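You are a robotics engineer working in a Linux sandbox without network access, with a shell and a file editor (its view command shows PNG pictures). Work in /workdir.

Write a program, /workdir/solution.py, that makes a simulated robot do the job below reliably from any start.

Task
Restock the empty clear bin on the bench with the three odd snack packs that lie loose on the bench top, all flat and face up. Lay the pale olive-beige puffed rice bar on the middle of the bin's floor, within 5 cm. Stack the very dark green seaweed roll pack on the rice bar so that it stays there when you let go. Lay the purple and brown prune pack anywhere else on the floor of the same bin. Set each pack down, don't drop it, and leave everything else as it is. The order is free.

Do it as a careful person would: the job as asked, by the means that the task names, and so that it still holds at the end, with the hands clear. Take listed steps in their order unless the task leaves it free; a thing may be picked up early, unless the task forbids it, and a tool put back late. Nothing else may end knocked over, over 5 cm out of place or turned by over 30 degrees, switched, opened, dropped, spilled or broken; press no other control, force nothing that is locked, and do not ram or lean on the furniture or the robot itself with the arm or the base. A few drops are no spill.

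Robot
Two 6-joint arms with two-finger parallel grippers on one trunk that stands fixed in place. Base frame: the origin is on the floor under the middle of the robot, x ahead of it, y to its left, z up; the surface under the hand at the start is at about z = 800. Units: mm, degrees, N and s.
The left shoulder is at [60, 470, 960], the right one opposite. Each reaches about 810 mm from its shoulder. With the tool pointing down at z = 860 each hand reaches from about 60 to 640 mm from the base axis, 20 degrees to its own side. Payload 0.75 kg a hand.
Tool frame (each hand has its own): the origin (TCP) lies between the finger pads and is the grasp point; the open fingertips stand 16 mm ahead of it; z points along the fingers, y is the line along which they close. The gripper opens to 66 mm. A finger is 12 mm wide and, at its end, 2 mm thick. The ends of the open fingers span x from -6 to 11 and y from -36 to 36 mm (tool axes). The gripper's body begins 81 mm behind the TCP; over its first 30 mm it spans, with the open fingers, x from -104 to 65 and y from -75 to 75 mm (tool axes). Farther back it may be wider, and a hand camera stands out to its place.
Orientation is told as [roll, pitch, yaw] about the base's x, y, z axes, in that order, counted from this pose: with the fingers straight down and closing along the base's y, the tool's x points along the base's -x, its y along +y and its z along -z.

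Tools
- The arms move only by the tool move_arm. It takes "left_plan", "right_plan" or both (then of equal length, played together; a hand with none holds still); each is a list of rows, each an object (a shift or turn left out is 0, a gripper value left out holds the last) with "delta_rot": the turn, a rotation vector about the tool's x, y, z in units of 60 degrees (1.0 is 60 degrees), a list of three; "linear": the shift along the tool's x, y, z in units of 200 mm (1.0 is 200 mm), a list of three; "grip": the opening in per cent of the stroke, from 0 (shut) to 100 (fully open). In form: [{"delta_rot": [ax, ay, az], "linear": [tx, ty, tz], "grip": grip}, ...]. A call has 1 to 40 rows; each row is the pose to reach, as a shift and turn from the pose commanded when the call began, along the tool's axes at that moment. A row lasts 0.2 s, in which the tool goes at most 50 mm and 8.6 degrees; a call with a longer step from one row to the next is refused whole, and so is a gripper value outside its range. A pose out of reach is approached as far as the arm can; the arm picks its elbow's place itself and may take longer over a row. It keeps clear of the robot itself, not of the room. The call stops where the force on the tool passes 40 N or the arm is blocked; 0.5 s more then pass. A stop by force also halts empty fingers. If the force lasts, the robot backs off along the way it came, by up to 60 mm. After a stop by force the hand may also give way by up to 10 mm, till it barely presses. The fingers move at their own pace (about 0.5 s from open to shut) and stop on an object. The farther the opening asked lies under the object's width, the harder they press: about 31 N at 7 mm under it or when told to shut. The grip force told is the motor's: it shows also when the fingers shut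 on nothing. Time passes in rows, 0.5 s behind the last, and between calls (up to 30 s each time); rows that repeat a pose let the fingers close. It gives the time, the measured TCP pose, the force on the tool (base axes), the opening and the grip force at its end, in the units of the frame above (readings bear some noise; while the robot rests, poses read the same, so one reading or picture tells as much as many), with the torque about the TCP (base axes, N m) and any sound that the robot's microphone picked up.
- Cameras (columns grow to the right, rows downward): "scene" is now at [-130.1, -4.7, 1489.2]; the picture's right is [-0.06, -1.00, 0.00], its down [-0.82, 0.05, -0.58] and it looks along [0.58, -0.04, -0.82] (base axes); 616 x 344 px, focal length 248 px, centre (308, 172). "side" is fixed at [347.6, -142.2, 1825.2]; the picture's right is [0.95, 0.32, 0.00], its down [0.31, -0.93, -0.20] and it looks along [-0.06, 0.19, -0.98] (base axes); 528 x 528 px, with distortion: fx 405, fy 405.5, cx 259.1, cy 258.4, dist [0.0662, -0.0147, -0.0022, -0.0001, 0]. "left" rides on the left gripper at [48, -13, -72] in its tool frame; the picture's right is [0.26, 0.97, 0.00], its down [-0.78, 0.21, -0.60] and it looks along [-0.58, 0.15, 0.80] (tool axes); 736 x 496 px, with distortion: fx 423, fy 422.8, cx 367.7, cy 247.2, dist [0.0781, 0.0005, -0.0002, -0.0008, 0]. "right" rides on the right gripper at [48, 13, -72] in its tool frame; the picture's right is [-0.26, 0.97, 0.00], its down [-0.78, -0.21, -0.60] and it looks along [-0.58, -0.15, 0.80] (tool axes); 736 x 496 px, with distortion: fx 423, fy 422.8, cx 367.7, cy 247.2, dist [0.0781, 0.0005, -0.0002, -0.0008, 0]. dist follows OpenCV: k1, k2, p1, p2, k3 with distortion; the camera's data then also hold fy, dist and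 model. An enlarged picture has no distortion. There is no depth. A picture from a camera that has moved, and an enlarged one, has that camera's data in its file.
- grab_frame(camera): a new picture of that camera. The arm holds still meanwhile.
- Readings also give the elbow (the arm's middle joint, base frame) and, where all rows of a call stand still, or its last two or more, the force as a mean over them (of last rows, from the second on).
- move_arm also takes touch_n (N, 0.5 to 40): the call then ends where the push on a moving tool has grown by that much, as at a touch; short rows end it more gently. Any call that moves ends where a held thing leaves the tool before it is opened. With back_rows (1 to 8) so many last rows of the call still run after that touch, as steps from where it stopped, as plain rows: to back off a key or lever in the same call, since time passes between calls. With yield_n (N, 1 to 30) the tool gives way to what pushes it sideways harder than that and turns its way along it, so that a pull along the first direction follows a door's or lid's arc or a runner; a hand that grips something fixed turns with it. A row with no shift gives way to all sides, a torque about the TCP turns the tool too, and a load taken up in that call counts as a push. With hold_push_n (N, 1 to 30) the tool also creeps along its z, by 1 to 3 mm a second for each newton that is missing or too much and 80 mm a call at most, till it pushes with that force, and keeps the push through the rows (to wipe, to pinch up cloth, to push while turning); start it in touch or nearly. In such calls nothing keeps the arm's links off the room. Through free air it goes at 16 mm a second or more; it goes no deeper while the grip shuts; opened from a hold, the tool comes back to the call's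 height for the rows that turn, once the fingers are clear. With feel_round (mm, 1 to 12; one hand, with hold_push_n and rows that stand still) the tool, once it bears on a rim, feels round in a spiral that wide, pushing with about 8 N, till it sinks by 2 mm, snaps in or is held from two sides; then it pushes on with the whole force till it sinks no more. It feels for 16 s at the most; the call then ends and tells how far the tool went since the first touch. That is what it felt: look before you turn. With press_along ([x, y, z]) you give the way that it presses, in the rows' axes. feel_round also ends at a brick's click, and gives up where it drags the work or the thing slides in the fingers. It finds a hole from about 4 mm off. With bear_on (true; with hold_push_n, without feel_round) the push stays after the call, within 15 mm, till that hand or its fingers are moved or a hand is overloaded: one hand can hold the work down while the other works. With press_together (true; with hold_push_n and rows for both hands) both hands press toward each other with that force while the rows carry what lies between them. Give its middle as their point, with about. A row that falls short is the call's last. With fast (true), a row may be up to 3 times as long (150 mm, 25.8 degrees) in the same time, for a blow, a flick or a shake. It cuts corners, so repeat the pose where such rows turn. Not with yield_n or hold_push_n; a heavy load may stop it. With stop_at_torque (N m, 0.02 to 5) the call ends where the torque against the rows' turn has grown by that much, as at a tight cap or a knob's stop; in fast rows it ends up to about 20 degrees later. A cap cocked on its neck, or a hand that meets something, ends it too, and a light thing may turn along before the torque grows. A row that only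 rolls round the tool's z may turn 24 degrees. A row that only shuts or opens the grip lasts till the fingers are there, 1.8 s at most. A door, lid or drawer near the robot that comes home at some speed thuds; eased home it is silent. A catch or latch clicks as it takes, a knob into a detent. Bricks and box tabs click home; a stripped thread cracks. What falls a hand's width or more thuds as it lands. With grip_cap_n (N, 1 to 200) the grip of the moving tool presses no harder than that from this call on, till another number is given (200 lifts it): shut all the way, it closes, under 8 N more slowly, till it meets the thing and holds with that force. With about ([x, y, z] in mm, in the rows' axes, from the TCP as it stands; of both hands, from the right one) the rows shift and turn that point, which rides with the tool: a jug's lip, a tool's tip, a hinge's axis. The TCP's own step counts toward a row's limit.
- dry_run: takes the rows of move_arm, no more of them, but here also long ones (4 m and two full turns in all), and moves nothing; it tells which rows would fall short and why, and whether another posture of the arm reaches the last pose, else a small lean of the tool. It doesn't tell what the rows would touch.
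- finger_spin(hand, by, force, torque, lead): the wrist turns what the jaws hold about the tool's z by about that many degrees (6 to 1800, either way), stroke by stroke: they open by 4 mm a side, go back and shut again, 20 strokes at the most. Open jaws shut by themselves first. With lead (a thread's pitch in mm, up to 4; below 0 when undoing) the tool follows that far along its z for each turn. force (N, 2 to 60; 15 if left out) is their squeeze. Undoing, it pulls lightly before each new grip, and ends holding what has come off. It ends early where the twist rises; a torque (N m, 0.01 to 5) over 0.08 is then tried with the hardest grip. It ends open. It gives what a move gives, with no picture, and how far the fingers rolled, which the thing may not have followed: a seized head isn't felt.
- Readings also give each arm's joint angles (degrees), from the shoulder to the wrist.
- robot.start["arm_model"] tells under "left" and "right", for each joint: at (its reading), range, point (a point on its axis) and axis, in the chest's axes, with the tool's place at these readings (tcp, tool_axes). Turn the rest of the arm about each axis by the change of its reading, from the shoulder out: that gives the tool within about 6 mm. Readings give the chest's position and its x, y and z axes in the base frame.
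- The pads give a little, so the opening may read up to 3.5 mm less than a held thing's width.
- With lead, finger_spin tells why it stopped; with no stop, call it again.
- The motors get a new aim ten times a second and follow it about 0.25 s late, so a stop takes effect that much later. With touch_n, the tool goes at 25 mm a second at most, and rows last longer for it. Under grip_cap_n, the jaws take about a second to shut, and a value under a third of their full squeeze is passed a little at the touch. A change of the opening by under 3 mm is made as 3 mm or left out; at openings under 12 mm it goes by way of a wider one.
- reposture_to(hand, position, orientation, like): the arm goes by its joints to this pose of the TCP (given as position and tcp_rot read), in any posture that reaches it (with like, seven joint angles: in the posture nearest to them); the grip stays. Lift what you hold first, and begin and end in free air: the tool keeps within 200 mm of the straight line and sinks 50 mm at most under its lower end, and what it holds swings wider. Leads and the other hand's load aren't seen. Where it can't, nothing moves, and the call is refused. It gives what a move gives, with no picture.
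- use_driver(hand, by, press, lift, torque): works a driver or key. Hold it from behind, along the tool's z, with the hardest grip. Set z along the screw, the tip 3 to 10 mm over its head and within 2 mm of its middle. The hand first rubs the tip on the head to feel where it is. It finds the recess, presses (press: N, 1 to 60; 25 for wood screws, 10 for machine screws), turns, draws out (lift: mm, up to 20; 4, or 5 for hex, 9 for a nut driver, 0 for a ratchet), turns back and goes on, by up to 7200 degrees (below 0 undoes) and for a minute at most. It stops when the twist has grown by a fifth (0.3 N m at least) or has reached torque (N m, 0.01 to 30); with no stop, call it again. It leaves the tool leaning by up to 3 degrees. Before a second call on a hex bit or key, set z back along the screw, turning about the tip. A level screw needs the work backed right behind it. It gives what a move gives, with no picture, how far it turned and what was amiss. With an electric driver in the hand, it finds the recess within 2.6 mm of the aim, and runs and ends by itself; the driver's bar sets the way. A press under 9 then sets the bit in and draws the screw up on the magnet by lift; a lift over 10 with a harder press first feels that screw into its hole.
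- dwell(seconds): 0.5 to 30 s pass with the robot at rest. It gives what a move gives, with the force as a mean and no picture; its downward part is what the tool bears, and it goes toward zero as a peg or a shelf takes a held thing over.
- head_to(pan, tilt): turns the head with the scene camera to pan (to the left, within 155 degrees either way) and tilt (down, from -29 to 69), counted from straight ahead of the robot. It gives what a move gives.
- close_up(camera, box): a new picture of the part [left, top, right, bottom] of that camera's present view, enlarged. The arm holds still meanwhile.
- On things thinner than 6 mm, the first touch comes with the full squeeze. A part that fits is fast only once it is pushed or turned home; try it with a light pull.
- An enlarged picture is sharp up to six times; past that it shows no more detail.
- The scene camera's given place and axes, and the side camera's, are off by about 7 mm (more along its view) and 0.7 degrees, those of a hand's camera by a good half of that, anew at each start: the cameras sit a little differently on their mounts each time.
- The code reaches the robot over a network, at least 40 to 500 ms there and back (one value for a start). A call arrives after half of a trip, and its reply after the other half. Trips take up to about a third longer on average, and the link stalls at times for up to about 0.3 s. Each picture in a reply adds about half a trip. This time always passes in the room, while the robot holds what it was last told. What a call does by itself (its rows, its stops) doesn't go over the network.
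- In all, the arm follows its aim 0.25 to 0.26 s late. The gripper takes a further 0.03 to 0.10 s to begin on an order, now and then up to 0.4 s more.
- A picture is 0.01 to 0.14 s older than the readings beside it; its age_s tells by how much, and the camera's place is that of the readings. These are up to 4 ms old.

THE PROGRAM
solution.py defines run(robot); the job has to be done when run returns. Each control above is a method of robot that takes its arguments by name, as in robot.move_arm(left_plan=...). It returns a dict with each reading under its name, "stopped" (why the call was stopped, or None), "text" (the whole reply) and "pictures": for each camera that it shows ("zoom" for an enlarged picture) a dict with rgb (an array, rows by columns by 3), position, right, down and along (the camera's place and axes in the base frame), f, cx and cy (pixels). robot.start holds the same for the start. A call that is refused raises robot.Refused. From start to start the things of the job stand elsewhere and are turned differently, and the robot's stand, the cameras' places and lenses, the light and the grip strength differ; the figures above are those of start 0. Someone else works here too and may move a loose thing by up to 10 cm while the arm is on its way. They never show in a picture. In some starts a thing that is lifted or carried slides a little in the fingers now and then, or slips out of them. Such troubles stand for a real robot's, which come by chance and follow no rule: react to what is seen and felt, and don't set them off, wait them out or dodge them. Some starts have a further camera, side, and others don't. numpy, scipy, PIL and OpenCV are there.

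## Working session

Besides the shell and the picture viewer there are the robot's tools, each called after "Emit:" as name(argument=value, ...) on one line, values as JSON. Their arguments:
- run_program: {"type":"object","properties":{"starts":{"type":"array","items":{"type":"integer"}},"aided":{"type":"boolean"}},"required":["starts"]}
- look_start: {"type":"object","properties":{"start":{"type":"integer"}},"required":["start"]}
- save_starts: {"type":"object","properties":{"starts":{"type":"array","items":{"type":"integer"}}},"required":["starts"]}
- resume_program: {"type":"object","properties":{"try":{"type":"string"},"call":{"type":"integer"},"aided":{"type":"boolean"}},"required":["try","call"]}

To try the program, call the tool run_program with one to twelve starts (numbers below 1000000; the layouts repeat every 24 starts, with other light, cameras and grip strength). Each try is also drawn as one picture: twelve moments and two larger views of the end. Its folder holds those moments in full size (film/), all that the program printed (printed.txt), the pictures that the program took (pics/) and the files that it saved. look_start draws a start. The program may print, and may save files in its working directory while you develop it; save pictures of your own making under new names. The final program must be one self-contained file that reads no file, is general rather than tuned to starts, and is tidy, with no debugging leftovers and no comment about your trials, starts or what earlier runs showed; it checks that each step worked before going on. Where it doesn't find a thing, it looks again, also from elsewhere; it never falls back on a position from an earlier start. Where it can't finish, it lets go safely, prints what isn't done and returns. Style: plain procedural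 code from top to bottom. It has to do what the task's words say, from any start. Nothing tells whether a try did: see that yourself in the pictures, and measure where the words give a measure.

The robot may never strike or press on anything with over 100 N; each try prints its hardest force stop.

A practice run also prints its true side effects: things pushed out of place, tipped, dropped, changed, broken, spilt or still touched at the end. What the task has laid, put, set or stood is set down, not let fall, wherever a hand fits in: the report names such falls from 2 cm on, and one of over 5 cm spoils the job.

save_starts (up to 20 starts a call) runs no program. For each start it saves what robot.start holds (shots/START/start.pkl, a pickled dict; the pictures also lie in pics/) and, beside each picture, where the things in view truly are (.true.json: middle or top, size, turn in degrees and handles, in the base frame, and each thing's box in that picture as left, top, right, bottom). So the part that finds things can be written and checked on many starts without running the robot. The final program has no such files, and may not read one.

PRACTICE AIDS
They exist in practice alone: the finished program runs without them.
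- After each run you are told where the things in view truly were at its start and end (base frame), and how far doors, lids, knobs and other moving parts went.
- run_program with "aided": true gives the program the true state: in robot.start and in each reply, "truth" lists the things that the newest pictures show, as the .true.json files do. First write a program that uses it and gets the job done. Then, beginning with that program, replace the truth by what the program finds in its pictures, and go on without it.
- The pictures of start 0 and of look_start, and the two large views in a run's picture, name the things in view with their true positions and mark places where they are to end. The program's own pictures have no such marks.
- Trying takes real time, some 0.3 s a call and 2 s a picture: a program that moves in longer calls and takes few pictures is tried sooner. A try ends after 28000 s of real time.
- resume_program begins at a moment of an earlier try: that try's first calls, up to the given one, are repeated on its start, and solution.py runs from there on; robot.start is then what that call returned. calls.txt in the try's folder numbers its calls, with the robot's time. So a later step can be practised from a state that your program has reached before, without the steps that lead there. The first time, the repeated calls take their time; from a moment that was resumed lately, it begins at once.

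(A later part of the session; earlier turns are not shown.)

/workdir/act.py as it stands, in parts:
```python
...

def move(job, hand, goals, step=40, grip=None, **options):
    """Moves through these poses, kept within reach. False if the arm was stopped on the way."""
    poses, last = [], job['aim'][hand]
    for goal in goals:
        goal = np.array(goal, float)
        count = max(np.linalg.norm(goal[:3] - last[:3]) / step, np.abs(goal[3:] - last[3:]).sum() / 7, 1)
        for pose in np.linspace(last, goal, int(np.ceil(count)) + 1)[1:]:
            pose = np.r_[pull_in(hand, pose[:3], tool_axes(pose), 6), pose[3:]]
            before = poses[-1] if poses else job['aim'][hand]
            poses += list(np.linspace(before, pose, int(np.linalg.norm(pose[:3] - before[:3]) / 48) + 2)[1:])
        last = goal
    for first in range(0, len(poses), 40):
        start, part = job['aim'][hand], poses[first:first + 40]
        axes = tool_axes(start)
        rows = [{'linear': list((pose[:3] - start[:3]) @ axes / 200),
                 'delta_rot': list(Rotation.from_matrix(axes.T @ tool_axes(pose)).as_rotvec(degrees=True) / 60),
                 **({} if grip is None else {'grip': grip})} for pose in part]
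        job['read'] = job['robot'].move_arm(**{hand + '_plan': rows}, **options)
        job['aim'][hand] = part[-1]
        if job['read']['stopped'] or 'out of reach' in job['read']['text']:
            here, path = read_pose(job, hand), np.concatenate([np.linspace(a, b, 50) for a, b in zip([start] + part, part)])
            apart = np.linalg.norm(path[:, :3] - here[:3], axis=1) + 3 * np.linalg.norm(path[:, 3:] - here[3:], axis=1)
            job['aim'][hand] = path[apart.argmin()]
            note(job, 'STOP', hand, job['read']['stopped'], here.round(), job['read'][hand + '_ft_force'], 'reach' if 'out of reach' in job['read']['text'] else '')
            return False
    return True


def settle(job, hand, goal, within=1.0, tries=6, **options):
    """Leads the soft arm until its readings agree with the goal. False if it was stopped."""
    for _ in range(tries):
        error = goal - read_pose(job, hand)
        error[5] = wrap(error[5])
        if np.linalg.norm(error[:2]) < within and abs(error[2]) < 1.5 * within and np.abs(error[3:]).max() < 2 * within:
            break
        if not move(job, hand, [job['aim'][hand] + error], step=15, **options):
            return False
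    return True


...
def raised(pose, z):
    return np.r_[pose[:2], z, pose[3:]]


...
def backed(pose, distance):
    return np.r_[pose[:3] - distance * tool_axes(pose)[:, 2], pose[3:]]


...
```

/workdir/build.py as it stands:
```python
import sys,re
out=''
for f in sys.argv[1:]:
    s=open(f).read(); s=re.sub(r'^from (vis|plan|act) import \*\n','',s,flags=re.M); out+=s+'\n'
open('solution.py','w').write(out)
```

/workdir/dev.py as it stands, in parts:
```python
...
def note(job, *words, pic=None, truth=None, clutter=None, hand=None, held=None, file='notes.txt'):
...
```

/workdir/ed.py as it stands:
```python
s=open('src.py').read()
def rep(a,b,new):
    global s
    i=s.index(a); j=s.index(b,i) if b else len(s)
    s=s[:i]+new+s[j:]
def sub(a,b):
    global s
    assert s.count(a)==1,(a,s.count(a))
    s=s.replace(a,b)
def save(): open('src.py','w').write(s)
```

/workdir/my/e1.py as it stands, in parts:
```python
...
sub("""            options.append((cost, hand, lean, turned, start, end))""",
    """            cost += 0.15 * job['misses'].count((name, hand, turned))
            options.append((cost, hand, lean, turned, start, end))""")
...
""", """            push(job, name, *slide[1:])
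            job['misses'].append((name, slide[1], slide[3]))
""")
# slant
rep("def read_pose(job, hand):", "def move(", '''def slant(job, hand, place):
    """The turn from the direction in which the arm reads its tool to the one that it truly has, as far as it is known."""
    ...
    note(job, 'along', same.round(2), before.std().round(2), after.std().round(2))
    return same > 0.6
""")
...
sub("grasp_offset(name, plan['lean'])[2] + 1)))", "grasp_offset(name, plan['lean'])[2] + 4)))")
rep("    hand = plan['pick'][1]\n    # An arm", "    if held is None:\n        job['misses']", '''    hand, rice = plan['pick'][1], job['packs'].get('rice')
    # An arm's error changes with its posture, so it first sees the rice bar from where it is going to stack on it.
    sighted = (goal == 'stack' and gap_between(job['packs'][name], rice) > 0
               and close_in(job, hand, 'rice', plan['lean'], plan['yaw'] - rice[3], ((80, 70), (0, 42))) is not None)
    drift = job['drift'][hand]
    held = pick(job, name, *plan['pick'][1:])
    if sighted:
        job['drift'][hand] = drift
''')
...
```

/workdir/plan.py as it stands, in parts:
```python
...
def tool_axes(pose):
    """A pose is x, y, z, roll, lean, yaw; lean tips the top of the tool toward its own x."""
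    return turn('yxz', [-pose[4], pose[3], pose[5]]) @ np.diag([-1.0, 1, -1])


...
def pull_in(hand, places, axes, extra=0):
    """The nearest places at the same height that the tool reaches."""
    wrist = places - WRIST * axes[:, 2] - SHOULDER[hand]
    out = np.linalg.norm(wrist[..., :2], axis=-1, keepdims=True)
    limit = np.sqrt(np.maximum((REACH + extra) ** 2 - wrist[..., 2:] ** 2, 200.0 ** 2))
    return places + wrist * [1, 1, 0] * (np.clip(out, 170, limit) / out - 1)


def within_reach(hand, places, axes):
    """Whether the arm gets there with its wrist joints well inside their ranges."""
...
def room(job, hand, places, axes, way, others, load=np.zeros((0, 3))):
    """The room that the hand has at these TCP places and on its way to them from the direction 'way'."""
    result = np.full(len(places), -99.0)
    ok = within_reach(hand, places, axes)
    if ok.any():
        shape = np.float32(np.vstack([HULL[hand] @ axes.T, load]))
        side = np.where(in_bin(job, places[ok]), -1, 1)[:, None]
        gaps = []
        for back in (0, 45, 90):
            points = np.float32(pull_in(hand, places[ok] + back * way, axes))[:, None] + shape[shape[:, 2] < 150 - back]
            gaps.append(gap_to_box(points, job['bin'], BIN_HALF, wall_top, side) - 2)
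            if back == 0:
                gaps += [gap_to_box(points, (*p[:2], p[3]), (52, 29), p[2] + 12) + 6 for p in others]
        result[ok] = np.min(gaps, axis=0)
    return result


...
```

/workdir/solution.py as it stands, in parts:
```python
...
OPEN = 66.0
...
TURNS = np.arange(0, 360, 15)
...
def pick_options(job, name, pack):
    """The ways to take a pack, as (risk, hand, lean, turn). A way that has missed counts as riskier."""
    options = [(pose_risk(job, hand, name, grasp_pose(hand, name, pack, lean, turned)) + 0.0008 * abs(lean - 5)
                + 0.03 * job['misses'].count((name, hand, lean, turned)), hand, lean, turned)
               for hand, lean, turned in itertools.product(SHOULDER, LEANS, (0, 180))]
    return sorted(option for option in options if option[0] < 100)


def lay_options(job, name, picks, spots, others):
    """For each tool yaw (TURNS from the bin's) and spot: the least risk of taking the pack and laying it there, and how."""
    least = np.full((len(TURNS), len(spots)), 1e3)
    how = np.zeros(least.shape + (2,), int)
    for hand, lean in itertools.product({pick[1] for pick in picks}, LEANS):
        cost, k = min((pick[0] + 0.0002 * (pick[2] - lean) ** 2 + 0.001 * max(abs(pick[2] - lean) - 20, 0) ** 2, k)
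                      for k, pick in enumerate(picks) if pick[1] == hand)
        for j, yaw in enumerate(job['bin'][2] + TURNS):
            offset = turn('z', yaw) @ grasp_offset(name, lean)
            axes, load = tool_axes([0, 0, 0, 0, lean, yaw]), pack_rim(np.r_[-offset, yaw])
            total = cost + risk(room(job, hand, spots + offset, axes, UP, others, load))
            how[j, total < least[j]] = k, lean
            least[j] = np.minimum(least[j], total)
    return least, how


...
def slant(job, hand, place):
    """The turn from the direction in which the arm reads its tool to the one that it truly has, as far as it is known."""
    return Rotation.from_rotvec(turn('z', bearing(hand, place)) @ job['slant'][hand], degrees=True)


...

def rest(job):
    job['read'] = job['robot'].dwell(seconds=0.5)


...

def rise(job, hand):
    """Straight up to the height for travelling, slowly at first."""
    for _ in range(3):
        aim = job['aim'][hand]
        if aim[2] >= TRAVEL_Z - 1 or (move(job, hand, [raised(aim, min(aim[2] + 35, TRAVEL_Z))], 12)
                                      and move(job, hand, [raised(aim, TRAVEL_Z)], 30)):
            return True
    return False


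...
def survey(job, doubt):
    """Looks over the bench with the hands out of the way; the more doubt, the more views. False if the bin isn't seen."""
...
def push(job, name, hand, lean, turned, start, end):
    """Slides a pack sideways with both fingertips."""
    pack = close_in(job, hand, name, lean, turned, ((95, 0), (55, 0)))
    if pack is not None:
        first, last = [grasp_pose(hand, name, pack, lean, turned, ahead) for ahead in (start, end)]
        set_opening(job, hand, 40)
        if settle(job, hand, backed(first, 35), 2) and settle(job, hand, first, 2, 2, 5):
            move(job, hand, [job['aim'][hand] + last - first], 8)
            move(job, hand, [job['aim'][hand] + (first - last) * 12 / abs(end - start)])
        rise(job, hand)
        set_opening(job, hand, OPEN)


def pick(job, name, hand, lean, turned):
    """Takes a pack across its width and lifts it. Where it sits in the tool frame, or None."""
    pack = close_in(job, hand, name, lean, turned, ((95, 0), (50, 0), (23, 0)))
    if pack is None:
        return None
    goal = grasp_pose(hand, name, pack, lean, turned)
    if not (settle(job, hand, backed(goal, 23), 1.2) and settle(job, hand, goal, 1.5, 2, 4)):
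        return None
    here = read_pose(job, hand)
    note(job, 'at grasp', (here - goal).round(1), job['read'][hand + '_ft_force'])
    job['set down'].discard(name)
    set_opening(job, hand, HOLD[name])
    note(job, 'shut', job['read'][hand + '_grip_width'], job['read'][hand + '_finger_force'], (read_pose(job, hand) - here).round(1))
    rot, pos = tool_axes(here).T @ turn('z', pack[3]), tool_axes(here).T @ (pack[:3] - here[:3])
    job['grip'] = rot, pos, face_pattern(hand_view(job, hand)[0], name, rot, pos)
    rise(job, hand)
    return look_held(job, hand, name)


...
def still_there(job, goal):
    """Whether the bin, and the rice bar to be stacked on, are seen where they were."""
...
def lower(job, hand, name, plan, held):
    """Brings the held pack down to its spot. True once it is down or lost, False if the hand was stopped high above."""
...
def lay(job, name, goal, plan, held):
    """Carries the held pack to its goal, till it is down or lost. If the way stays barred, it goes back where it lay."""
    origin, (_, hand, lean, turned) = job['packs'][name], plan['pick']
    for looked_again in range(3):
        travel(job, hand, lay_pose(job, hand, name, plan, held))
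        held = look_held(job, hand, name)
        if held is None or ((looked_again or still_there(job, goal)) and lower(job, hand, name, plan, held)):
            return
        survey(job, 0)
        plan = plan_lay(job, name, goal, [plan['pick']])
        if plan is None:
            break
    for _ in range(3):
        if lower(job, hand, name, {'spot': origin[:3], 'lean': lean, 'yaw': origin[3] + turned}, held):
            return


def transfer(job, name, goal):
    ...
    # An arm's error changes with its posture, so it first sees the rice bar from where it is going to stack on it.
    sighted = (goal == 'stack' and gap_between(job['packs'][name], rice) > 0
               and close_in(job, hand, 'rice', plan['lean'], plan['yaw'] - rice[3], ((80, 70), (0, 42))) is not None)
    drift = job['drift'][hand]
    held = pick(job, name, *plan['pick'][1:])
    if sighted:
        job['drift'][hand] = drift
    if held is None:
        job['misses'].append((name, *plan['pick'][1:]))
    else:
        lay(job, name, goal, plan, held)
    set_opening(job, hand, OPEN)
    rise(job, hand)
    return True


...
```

```bash
cd /workdir && ls runs/018_start39 | head -20; sed -n 1,5p runs/018_start39/calls.txt | cut -c1-300; grep -rh -i "stretch" runs/018_start39/*.txt | head -3 | cut -c1-600; cat runs/018_start39/notes.txt | cut -c1-170 | sed -n 1,70p
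```

```text
calls.txt
film
film.png
n001.jpg
n002.jpg
n003.jpg
n004.jpg
n005.jpg
n006.jpg
n007.jpg
n008.jpg
n009.jpg
n010.jpg
n011.jpg
n012.jpg
n013.jpg
n014.jpg
n015.jpg
n016.jpg
n017.jpg
1 3.3 s move_arm
2 5.5 s move_arm
3 6.8 s head_to
4 7.1 s grab_frame
5 7.5 s close_up
7 bin 0.97 [394. -5. -0.5] T(400.0, 0.0, 0.0) #1
7 scene seaweed 0.56 1.00 1.00 dz 3 [ 431. -246.1 811. 117.5 0.7] T(441, -241, 811, 117) #2
7 scene prune 0.58 1.00 1.00 dz 2 [ 270.6 -336.1 811. -159.4 1.2] T(280, -331, 811, -159) #3
7 scene rice 0.62 0.96 1.00 dz 7 [449.5 178.6 814. 78.1 3.4] T(458, 184, 814, 79) #4
7 packs {'seaweed': ([ 431., -246., 811., 118., 1.]), 'prune': ([ 271., -336., 811., -159., 1.]), 'rice': ([449., 179., 814., 78., 3.])} #5
7 TODO [('rice', 'middle'), ('prune', 'aside'), ('seaweed', 'stack')]
7 plan rice middle risk 0.1 0.36 0.04 ('left', 20, 180) [24. 12.] 10 300
24 close rice 0.53 0.97 0.59 [13. 6.6 -4.4 0.5 -2. ] #6
28 close rice 0.49 0.94 0.72 [-2.5 -0.3 0.2 0.3 2.3] #7
28 slant left [-3.6 -0.7 0. ] [-1.8 -0.3 0. ]
33 close rice 0.39 0.85 0.79 [-2.7 -7.7 0. 0.8 0.2] #8
33 slant left [-3.5 1.6 0. ] [-3.6 0.4 0. ]
33 drift left [ 7.8 -1.1 -3.8 1.6 0. ]
42 at grasp [ 0.7 -1. 2.6 0.3 0.3 -0.1] [-9.5, 6.1, 5.8]
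44 shut 40.3 0.0 [-0.1 -0.9 0.1 -0.1 -0. 0.2]
51 held rice 0.13 [-17. 0. 12.] 0.0 T(462, 186, 812) inhand [ 59. 12. 138.] est [-14. -1. 18.] #9
55 along 0.36 0.32 0.52
64 bin 0.96 [394. -4. 0.5] T(400.0, 0.0, 0.0) #10
64 scene seaweed 0.56 1.00 1.00 dz 3 [ 431. -246. 811. 117.5 0.8] T(441, -241, 811, 117) #11
64 scene prune 0.58 1.00 1.00 dz 2 [ 270.7 -336.1 811. -159.4 1.2] T(280, -331, 811, -159) #12
64 scene rice 0.61 0.96 1.00 dz 8 [447.8 178.2 814. 88.1 8.8] T(462, 186, 812) #13
64 packs {'seaweed': ([ 431., -246., 811., 118., 1.]), 'prune': ([ 271., -336., 811., -159., 1.]), 'rice': ([448., 178., 814., 88., 9.])} #14
64 TODO [('rice', 'middle'), ('prune', 'aside'), ('seaweed', 'stack')]
64 plan rice middle risk 0.13 0.39 0.07 ('left', 20, 180) [24. 12.] 10 300
77 close rice 0.56 0.95 0.63 [ 7.2 4.6 2.1 -3. -5.6] #15
81 close rice 0.49 0.98 0.69 [-1.6 0.1 -0.4 0.8 -1.5] #16
81 slant left [ 1.7 -0.6 0. ] [-2.7 0.2 0. ]
89 close rice 0.39 0.85 0.71 [-0.4 1.8 -1.3 1. 0.6] #17
89 slant left [-1.4 2. 0. ] [-3.4 1.1 0. ]
89 drift left [13. 5.3 -3.4 0.4 0. ]
97 at grasp [-0.4 -0.9 1.9 0.5 0.1 0.2] [-7.8, 6.5, 7.6]
99 shut 42.1 2.7 [-2. -1.2 -0.5 -0.6 -0.1 -0.4]
103 STOP left stopped in row 3 (left hand): the held thing left the tool; the commanded pose is now the measured one [455. 183. 828. -2. 19. -92.] [-2.8, 1.3, -0.5]
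107 held rice 0.74 [-1. 1. 4.] 0.5 T(456, 187, 958) inhand [6. 2. 3.] est [ 2. 1. 10.] #18
112 held rice 0.71 [-1. 2. 6.] 0.5 T(434, 24, 972) inhand [8. 7. 5.] est [ 2. 2. 12.] #19
112 bin 0.96 [394. -4. 0.5] T(400.0, 0.0, 0.0) #20
118 held rice 0.74 [-1. 2. 6.] 0.3 T(432, 24, 865) inhand [9. 6. 6.] est [ 2. 2. 12.] #21
126 down [ 0.7 -1.2 3.6 0.1 0.7 0.1] [-4.4, 3.5, 3.6] T(432, 21, 821)
137 bin 0.98 [394. -4. 0.5] T(400.0, 0.0, 0.0) #22
137 scene seaweed 0.56 1.00 1.00 dz 3 [ 431. -246. 811. 117.6 0.8] T(441, -241, 811, 117) #23
137 scene prune 0.58 1.00 1.00 dz 2 [ 270.7 -336.1 811. -159.4 1.2] T(280, -331, 811, -159) #24
137 scene rice 0.58 0.96 1.00 dz 6 [419.3 16.4 818. -60.3 1.4] T(430, 21, 816) #25
137 packs {'seaweed': ([ 431., -246., 811., 118., 1.]), 'prune': ([ 271., -336., 811., -159., 1.]), 'rice': ([419., 16., 818., -60., 1.])} #26
137 TODO [('prune', 'aside'), ('seaweed', 'stack')]
137 plan prune aside risk 0.05 0.05 0.01 ('right', -10, 180) [-72. -12.] -10 30
147 close prune 0.52 1.00 0.78 [14.2 -3.4 1.9 6.9 1.5] #27
147 slant right [ 1.8 -2.1 0. ] [ 0.9 -1.1 0. ]
150 close prune 0.49 0.98 0.74 [-1.5 3.3 -0. 0.6 -1.8] #28
150 slant right [ 1. -0.1 0. ] [ 1.4 -1.1 0. ]
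154 close prune 0.47 1.00 0.75 [-0.5 2. -0.8 0.1 -0.7] #29
154 slant right [ 0.2 -0.2 0. ] [ 1.5 -1.2 0. ]
154 drift right [12.1 1.9 1.1 7.6 0. ]
160 at grasp [-1.1 -0.1 -1. 0.2 -0.1 -0.2] [2.1, 2.4, 5.3]
164 shut 33.8 1.0 [-0.4 -0.4 -0.4 0. -0.1 -0.2]
170 held prune 0.88 [0. 0. 0.] 0.7 T(276, -334, 957) inhand [ 1. 5. 10.] est [ 1. -0. 6.] #30
174 held prune 0.87 [-1. 0. 2.] 0.6 T(331, -22, 965) inhand [ 1. 2. 11.] est [ 0. -0. 8.] #31
174 bin 1.01 [394. -6. -1.] T(400.0, 0.0, 0.0) #32
180 held prune 0.86 [0. 0. 2.] 0.2 T(333, -15, 860) inhand [ 3. 3. 10.] est [ 1. -0. 8.] #33
184 down [-0.7 -0.5 -0.6 -0.2 0.1 0.1] [-1.2, -1.5, 5.5] T(331, -14, 817)
194 bin 0.98 [394. -4. 0.5] T(400.0, 0.0, 0.0) #34
194 scene seaweed 0.56 1.00 1.00 dz 3 [ 431. -246.1 811. 117.5 0.7] T(441, -241, 811, 117) #35
194 scene prune 0.53 0.96 0.84 dz 1 [ 320. -20.1 815. -144.4 0.8] T(330, -15, 813) #36
194 scene rice 0.57 0.96 1.00 dz 6 [419.3 16.3 818. -60.2 1.4] T(430, 21, 816) #37
194 packs {'seaweed': ([ 431., -246., 811., 118., 1.]), 'prune': ([ 320., -20., 815., -144., 1.]), 'rice': ([419., 16., 818., -60., 1.])} #38
194 TODO [('seaweed', 'stack')]
194 plan seaweed stack risk 0.1 0.12 0.07 ('right', 10, 180) [25. 20.] 10 75
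205 close rice 0.56 0.81 0.79 [ 5.7 -4.5 3. -3.8 3.8] #39
217 close rice 0.45 0.91 0.81 [ -3. 6.8 -10.2 1.2 -0. ] #40
217 drift right [14.5 3.1 -4. 5. 0. ]
228 close seaweed 0.56 1.00 0.72 [ 1.8 -0.1 7.4 1. 1. ] #41
```

```bash
cd /workdir && for s in 24 43 32; do echo == $s; grep -E "at grasp|shut|STOP" runs/018_start$s/notes.txt | cut -c1-200; done; echo; python - <<'E'
import glob,re
for d in sorted(glob.glob('runs/018_start*')):
    N=open(d+'/notes.txt').read().splitlines(); T=open(d+'/trace.txt').read().splitlines()
    for l in N:
        if 'at grasp' in l:
            t=int(l.split()[0])
            rows=[x for x in T if t-6<=int(x.split()[0])<=t][-3:]
            def f(x):
                e=re.findall(r'\[(.*?)\]',x); return f"z{float(e[0].split()[2]):.1f}/F{float(e[1].split(',')[2]):.0f}"
            print(d[-2:],t,[f(x) for x in rows],'->',f(l))
E
```

```text
== 24
34 at grasp [ 1.9 -0.2 1.9 0.6 0.2 -0.2] [-13.4, 6.4, 8.7]
37 shut 41.3 5.1 [-3.2 -2.2 -0.9 -0.7 -0.4 -0.1]
40 STOP left stopped in row 3 (left hand): the held thing left the tool; the commanded pose is now the measured one [432. 302. 830. -1. 19. -67.] [0.1, 0.7, 0.3]
85 STOP right stopped in row 1 (right hand): the force on the tool passed its limit at 49 N (the readings are from after the stop); the commanded pose is now the measured one [ 307. -292. 823. -1. 40.
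114 at grasp [ 0.2 1. 2.4 -0.4 0.3 1.2] [-12.4, -17.8, 25.8]
115 STOP right stopped in row 1 (right hand): the force on the tool passed its limit at 68 N (the readings are from after the stop); the commanded pose is now the measured one [ 294. -288. 819. -0. 30
119 shut 36.7 9.8 [-13.6 3.7 -0.9 1.8 -0.1 1.5]
122 STOP right stopped in row 3 (right hand): the held thing left the tool; the commanded pose is now the measured one [ 292. -287. 842. 2. 29. 74.] [-0.6, 1.6, 0.7]
188 at grasp [ 1.2 -0.5 1. 0.4 -0.4 -0.3] [2.4, 2.8, 6.7]
190 shut 38.1 0.8 [-0.6 -0.6 -1.9 -0.2 0. -0.1]
== 43
28 at grasp [-0.5 0.1 -0.5 0.1 -0.1 -0.2] [-4.1, 4.0, 5.0]
32 shut 41.0 0.1 [ 0.5 -0.1 -0.1 -0.1 0.2 0.1]
77 at grasp [ 0.9 -0.1 1.4 -0.4 -0.1 -0.1] [3.9, -4.5, 13.8]
78 STOP right stopped in row 1 (right hand): the force on the tool passed its limit at 47 N (the readings are from after the stop); the commanded pose is now the measured one [ 247. -378. 816. 1. 20. 
79 shut 34.2 3.7 [-7.1 1.8 -1.1 1.5 0.1 -0.3]
132 STOP right stopped in row 2 (right hand): the force on the tool passed its limit at 40 N (the readings are from after the stop); the commanded pose is now the measured one [348. 37. 909. -1. 1. 11
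135 STOP right stopped in row 2 (right hand): the force on the tool passed its limit at 40 N (the readings are from after the stop); the commanded pose is now the measured one [338. 15. 957. 1. 0. 114
181 at grasp [ 0.5 0.8 1. -0.1 -0. -0.1] [0.5, 2.0, 6.5]
184 shut 37.8 0.0 [ 0.7 -1.5 -1.5 0.2 -0. -0.5]
== 32
79 at grasp [ 1.3 -1.4 2.4 -0.4 0.7 0. ] [-2.2, -0.4, 16.3]
81 shut 42.3 4.4 [ 3.1 7.5 -0.8 0.8 -0.5 0.5]
128 at grasp [ 0.3 0.4 1.5 -0.1 0.1 0. ] [2.9, 1.0, 6.9]
130 shut 35.1 0.8 [-0.9 -0.5 -1.2 0. -0.1 0. ]
206 at grasp [ 1.8 1.5 1.9 -0.5 0.1 -0.4] [-6.7, -6.9, 8.8]
207 STOP right stopped in row 1 (right hand): the force on the tool passed its limit at 40 N (the readings are from after the stop); the commanded pose is now the measured one [ 304. -185. 816. 0. 20.
211 shut 36.8 1.3 [-3.6 -1.9 -1.1 0.8 -0.1 0.4]

24 34 ['z1.3/F-5', 'z-20.5/F-6', 'z-10.6/F3'] -> z1.9/F9
24 114 ['z0.5/F-1', 'z-19.4/F-1', 'z-2.4/F12'] -> z2.4/F26
24 188 ['z0.6/F-6', 'z-21.1/F-6', 'z-14.9/F6'] -> z1.0/F7
26 38 ['z3.0/F0', 'z-19.8/F-2', 'z-13.3/F4'] -> z0.0/F4
26 110 ['z-1.1/F6', 'z-22.7/F6', 'z-0.2/F10'] -> z0.2/F10
26 176 ['z2.3/F-5', 'z-17.1/F-6', 'z-15.9/F3'] -> z2.5/F7
27 60 ['z-0.5/F-2', 'z-22.1/F-2', 'z-4.9/F7'] -> z1.4/F16
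27 155 ['z1.1/F2', 'z-20.5/F2', 'z-3.1/F5'] -> z0.8/F14
27 239 ['z0.3/F3', 'z-22.3/F3', 'z-3.4/F4'] -> z-0.9/F4
31 32 ['z0.3/F-0', 'z-22.4/F-0', 'z-2.1/F8'] -> z2.1/F8
31 83 ['z1.2/F4', 'z-21.4/F4', 'z-0.6/F6'] -> z0.6/F6
31 121 ['z0.9/F4', 'z-21.7/F4', 'z-1.9/F7'] -> z-0.4/F5
31 192 ['z-1.8/F3', 'z-21.7/F3', 'z-0.2/F2'] -> z0.2/F2
32 79 ['z1.0/F-8', 'z-21.6/F-8', 'z-15.9/F7'] -> z2.4/F16
32 128 ['z1.0/F7', 'z-22.0/F7', 'z-1.5/F7'] -> z1.5/F7
32 206 ['z1.0/F1', 'z-20.6/F1', 'z-4.9/F6'] -> z1.9/F9
33 70 ['z0.6/F-5', 'z-21.0/F-5', 'z-11.8/F3'] -> z2.9/F4
33 180 ['z0.8/F0', 'z-21.8/F0', 'z-0.0/F5'] -> z0.0/F5
33 271 ['z-1.5/F5', 'z-24.2/F5', 'z0.6/F6'] -> z-0.6/F6
37 62 ['z0.8/F0', 'z-21.9/F0', 'z2.2/F1'] -> z-2.2/F1
37 119 ['z0.6/F2', 'z-22.1/F2', 'z-0.3/F4'] -> z0.3/F4
37 188 ['z5.6/F-6', 'z-18.2/F-4', 'z-9.8/F-0'] -> z6.0/F2
37 257 ['z7.2/F-8', 'z-21.8/F-8', 'z-12.7/F1'] -> z5.7/F2
39 42 ['z5.6/F-8', 'z-19.7/F-8', 'z-22.6/F5'] -> z2.6/F6
39 97 ['z-0.2/F-5', 'z-21.8/F-5', 'z-18.1/F4'] -> z1.9/F8
39 160 ['z-0.2/F1', 'z-22.8/F1', 'z-1.7/F7'] -> z-1.0/F5
39 240 ['z0.0/F2', 'z-22.6/F2', 'z-3.3/F6'] -> z0.5/F10
39 422 ['z0.3/F-2', 'z-22.4/F-2', 'z-15.0/F6'] -> z3.7/F10
39 523 ['z1.6/F4', 'z-21.1/F4', 'z-2.4/F9'] -> z2.4/F10
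39 640 ['z4.3/F-3', 'z-18.1/F-6', 'z-15.1/F2'] -> z5.2/F7
39 749 ['z0.2/F5', 'z-22.4/F5', 'z-4.2/F11'] -> z4.1/F16
39 859 ['z0.6/F5', 'z-22.4/F5', 'z-4.7/F12'] -> z4.3/F18
39 976 ['z0.9/F-3', 'z-22.1/F-3', 'z-16.6/F6'] -> z4.0/F9
39 1084 ['z1.8/F2', 'z-21.9/F2', 'z-17.8/F19'] -> z4.1/F18
42 62 ['z-0.4/F-6', 'z-22.0/F-6', 'z-17.0/F6'] -> z1.9/F9
42 127 ['z-0.5/F2', 'z-22.1/F2', 'z-1.3/F10'] -> z1.3/F10
42 197 ['z0.2/F-6', 'z-21.4/F-6', 'z-13.8/F2'] -> z5.1/F6
43 28 ['z0.4/F6', 'z-21.3/F6', 'z0.5/F5'] -> z-0.5/F5
43 77 ['z0.9/F2', 'z-20.7/F2', 'z-1.4/F14'] -> z1.4/F14
43 181 ['z1.1/F4', 'z-21.9/F4', 'z-1.0/F6'] -> z1.0/F6
44 33 ['z-0.3/F6', 'z-21.9/F6', 'z-1.4/F14'] -> z1.4/F14
44 90 ['z-0.9/F-7', 'z-18.5/F-7', 'z-6.1/F-0'] -> z5.6/F3
44 134 ['z1.3/F4', 'z-16.3/F4', 'z-0.2/F4'] -> z0.2/F4
44 207 ['z-1.4/F-6', 'z-24.1/F-6', 'z-15.0/F6'] -> z0.6/F4
47 64 ['z-0.6/F-6', 'z-22.2/F-6', 'z-8.5/F8'] -> z0.5/F13
47 127 ['z1.7/F-8', 'z-20.0/F-8', 'z-10.5/F6'] -> z-0.0/F10
47 199 ['z-0.4/F1', 'z-22.1/F1', 'z-0.7/F3'] -> z1.7/F5
```

```bash
cd /workdir && cp src.py src_v5.py && cat > /tmp/e.py <<'E'
exec(open('ed.py').read())
# commanded axes
sub('''def read_pose(job, hand):''', '''def commanded(job, hand, place, axes):
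    """The axes that the arm has to be told so that its tool truly has the given ones."""
    return slant(job, hand, place).as_matrix().T @ axes


def read_pose(job, hand):''')
sub("    ok = within_reach(hand, places, axes)\n", "    ok = within_reach(hand, places + job['drift'][hand][:3], commanded(job, hand, places[0], axes))\n")
rep('def move(job, hand, goals', 'def settle(', '''def send(job, hand, rows, end):
    """Plays rows that end at the pose 'end'. False if the arm was stopped or fell well short of it."""
    try:
        job['read'] = job['robot'].move_arm(**{hand + '_plan': rows})
    except job['robot'].Refused as refusal:
        print(f'A move of the {hand} arm was refused: {refusal}')
        return False
    short = job['read']['stopped'] or 'out of reach' in job['read']['text']
    job['aim'][hand] = read_pose(job, hand) if short else end
    note(job, 'STOP', hand, job['read']['stopped'] or [l for l in job['read']['text'].splitlines() if 'out of reach' in l], job['aim'][hand].round(), job['read'][hand + '_ft_force']) if short else None
    return not job['read']['stopped'] and np.linalg.norm(job['aim'][hand][:3] - end[:3]) < 25


def move(job, hand, goals, step=40):
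    """Moves through these poses, kept within reach, by 'step' mm a row at most. False if stopped on the way."""
    poses, last = [job['aim'][hand]], job['aim'][hand]
    for goal in np.array(goals, float):
        count = max(np.linalg.norm(goal[:3] - last[:3]) / step, np.abs(goal[3:] - last[3:]).sum() / 7, 1)
        for pose in np.linspace(last, goal, int(np.ceil(count)) + 1)[1:]:
            pose = np.r_[pull_in(hand, pose[:3], commanded(job, hand, pose, tool_axes(pose)), 8), pose[3:]]
            poses += list(np.linspace(poses[-1], pose, int(np.linalg.norm(pose[:3] - poses[-1][:3]) / 48) + 2)[1:])
        last = goal
    for first in range(1, len(poses), 40):
        part = [job['aim'][hand], *poses[first:first + 40]]
        axes = [commanded(job, hand, pose, tool_axes(pose)) for pose in part]
        rows = [{'linear': list((pose[:3] - part[0][:3]) @ axes[0] / 200),
                 'delta_rot': list(Rotation.from_matrix(axes[0].T @ turned).as_rotvec(degrees=True) / 60)}
                for pose, turned in zip(part, axes)]
        if not send(job, hand, rows[1:], part[-1]):
            return False
    return True


''')
rep('def rest(job):', 'def rise(', '''def touch_down(job, hand, goal):
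    """Leads the fingertips down to the goal or onto what is under it, and eases off so that they can slide there."""
    for _ in range(3):
        if not settle(job, hand, goal, 1.5, 1, 4):
            return False
        if job['read'][hand + '_ft_force'][2] > 12 and read_pose(job, hand)[2] < goal[2] + 6:
            break
    for _ in range(6):
        note(job, 'ease', 0, (goal - read_pose(job, hand)).round(1), job['read'][hand + '_ft_force'], file='trace.txt')
        if job['read'][hand + '_ft_force'][2] < 7:
            break
        move(job, hand, [raised(job['aim'][hand], job['aim'][hand][2] + 2)])
    return True


def rest(job):
    job['read'] = job['robot'].dwell(seconds=0.5)


def set_opening(job, hand, opening):
    """Opens the fingers at once, or closes them by small steps."""
    for _ in range(3):
        width = job['read'][hand + '_grip_width']
        if abs(width - opening) > 2.5:
            widths = np.linspace(width, opening, max(int((width - opening) / 5), 1) + 1)[1:]
            send(job, hand, [{'grip': 100 * width / OPEN} for width in widths], job['aim'][hand])
            rest(job)


''')
sub("settle(job, hand, backed(goal, 23), 1.2) and settle(job, hand, goal, 1.5, 2, 4))", "settle(job, hand, backed(goal, 23), 1.2) and touch_down(job, hand, goal))")
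sub("settle(job, hand, backed(first, 35), 2) and settle(job, hand, first, 2, 2, 5):", "settle(job, hand, backed(first, 35), 2) and touch_down(job, hand, first):")
sub("return same > 0.6", "return same > 0.68")
# misses
sub("job['misses'].count((name, hand, lean, turned))", "job['misses'].count(('pick', name, hand, lean, turned))")
sub("job['misses'].count((name, hand, turned))", "job['misses'].count(('push', name, hand, turned))")
sub("job['misses'].append((name, slide[1], slide[3]))", "job['misses'].append(('push', name, slide[1], slide[3]))")
sub("job['misses'].append((name, *plan['pick'][1:]))", "job['misses'].append(('pick', name, *plan['pick'][1:]))")
sub("""        for j, yaw in enumerate(job['bin'][2] + TURNS):
            offset""", """        cost += 0.06 * job['misses'].count(('lay', name, hand, lean))
        for j, yaw in enumerate(job['bin'][2] + TURNS):
            offset""")
sub("""        if held is None or ((looked_again or still_there(job, goal)) and lower(job, hand, name, plan, held)):
            return
        survey(job, 0)
""", """        if held is None:
            return
        if looked_again or still_there(job, goal):
            if lower(job, hand, name, plan, held):
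                return
            job['misses'].append(('lay', name, hand, plan['lean']))
        survey(job, 0)
""")
save()
E
python /tmp/e.py && python build.py src.py dev.py && python -c "import solution"
```

```text
(no output)
```

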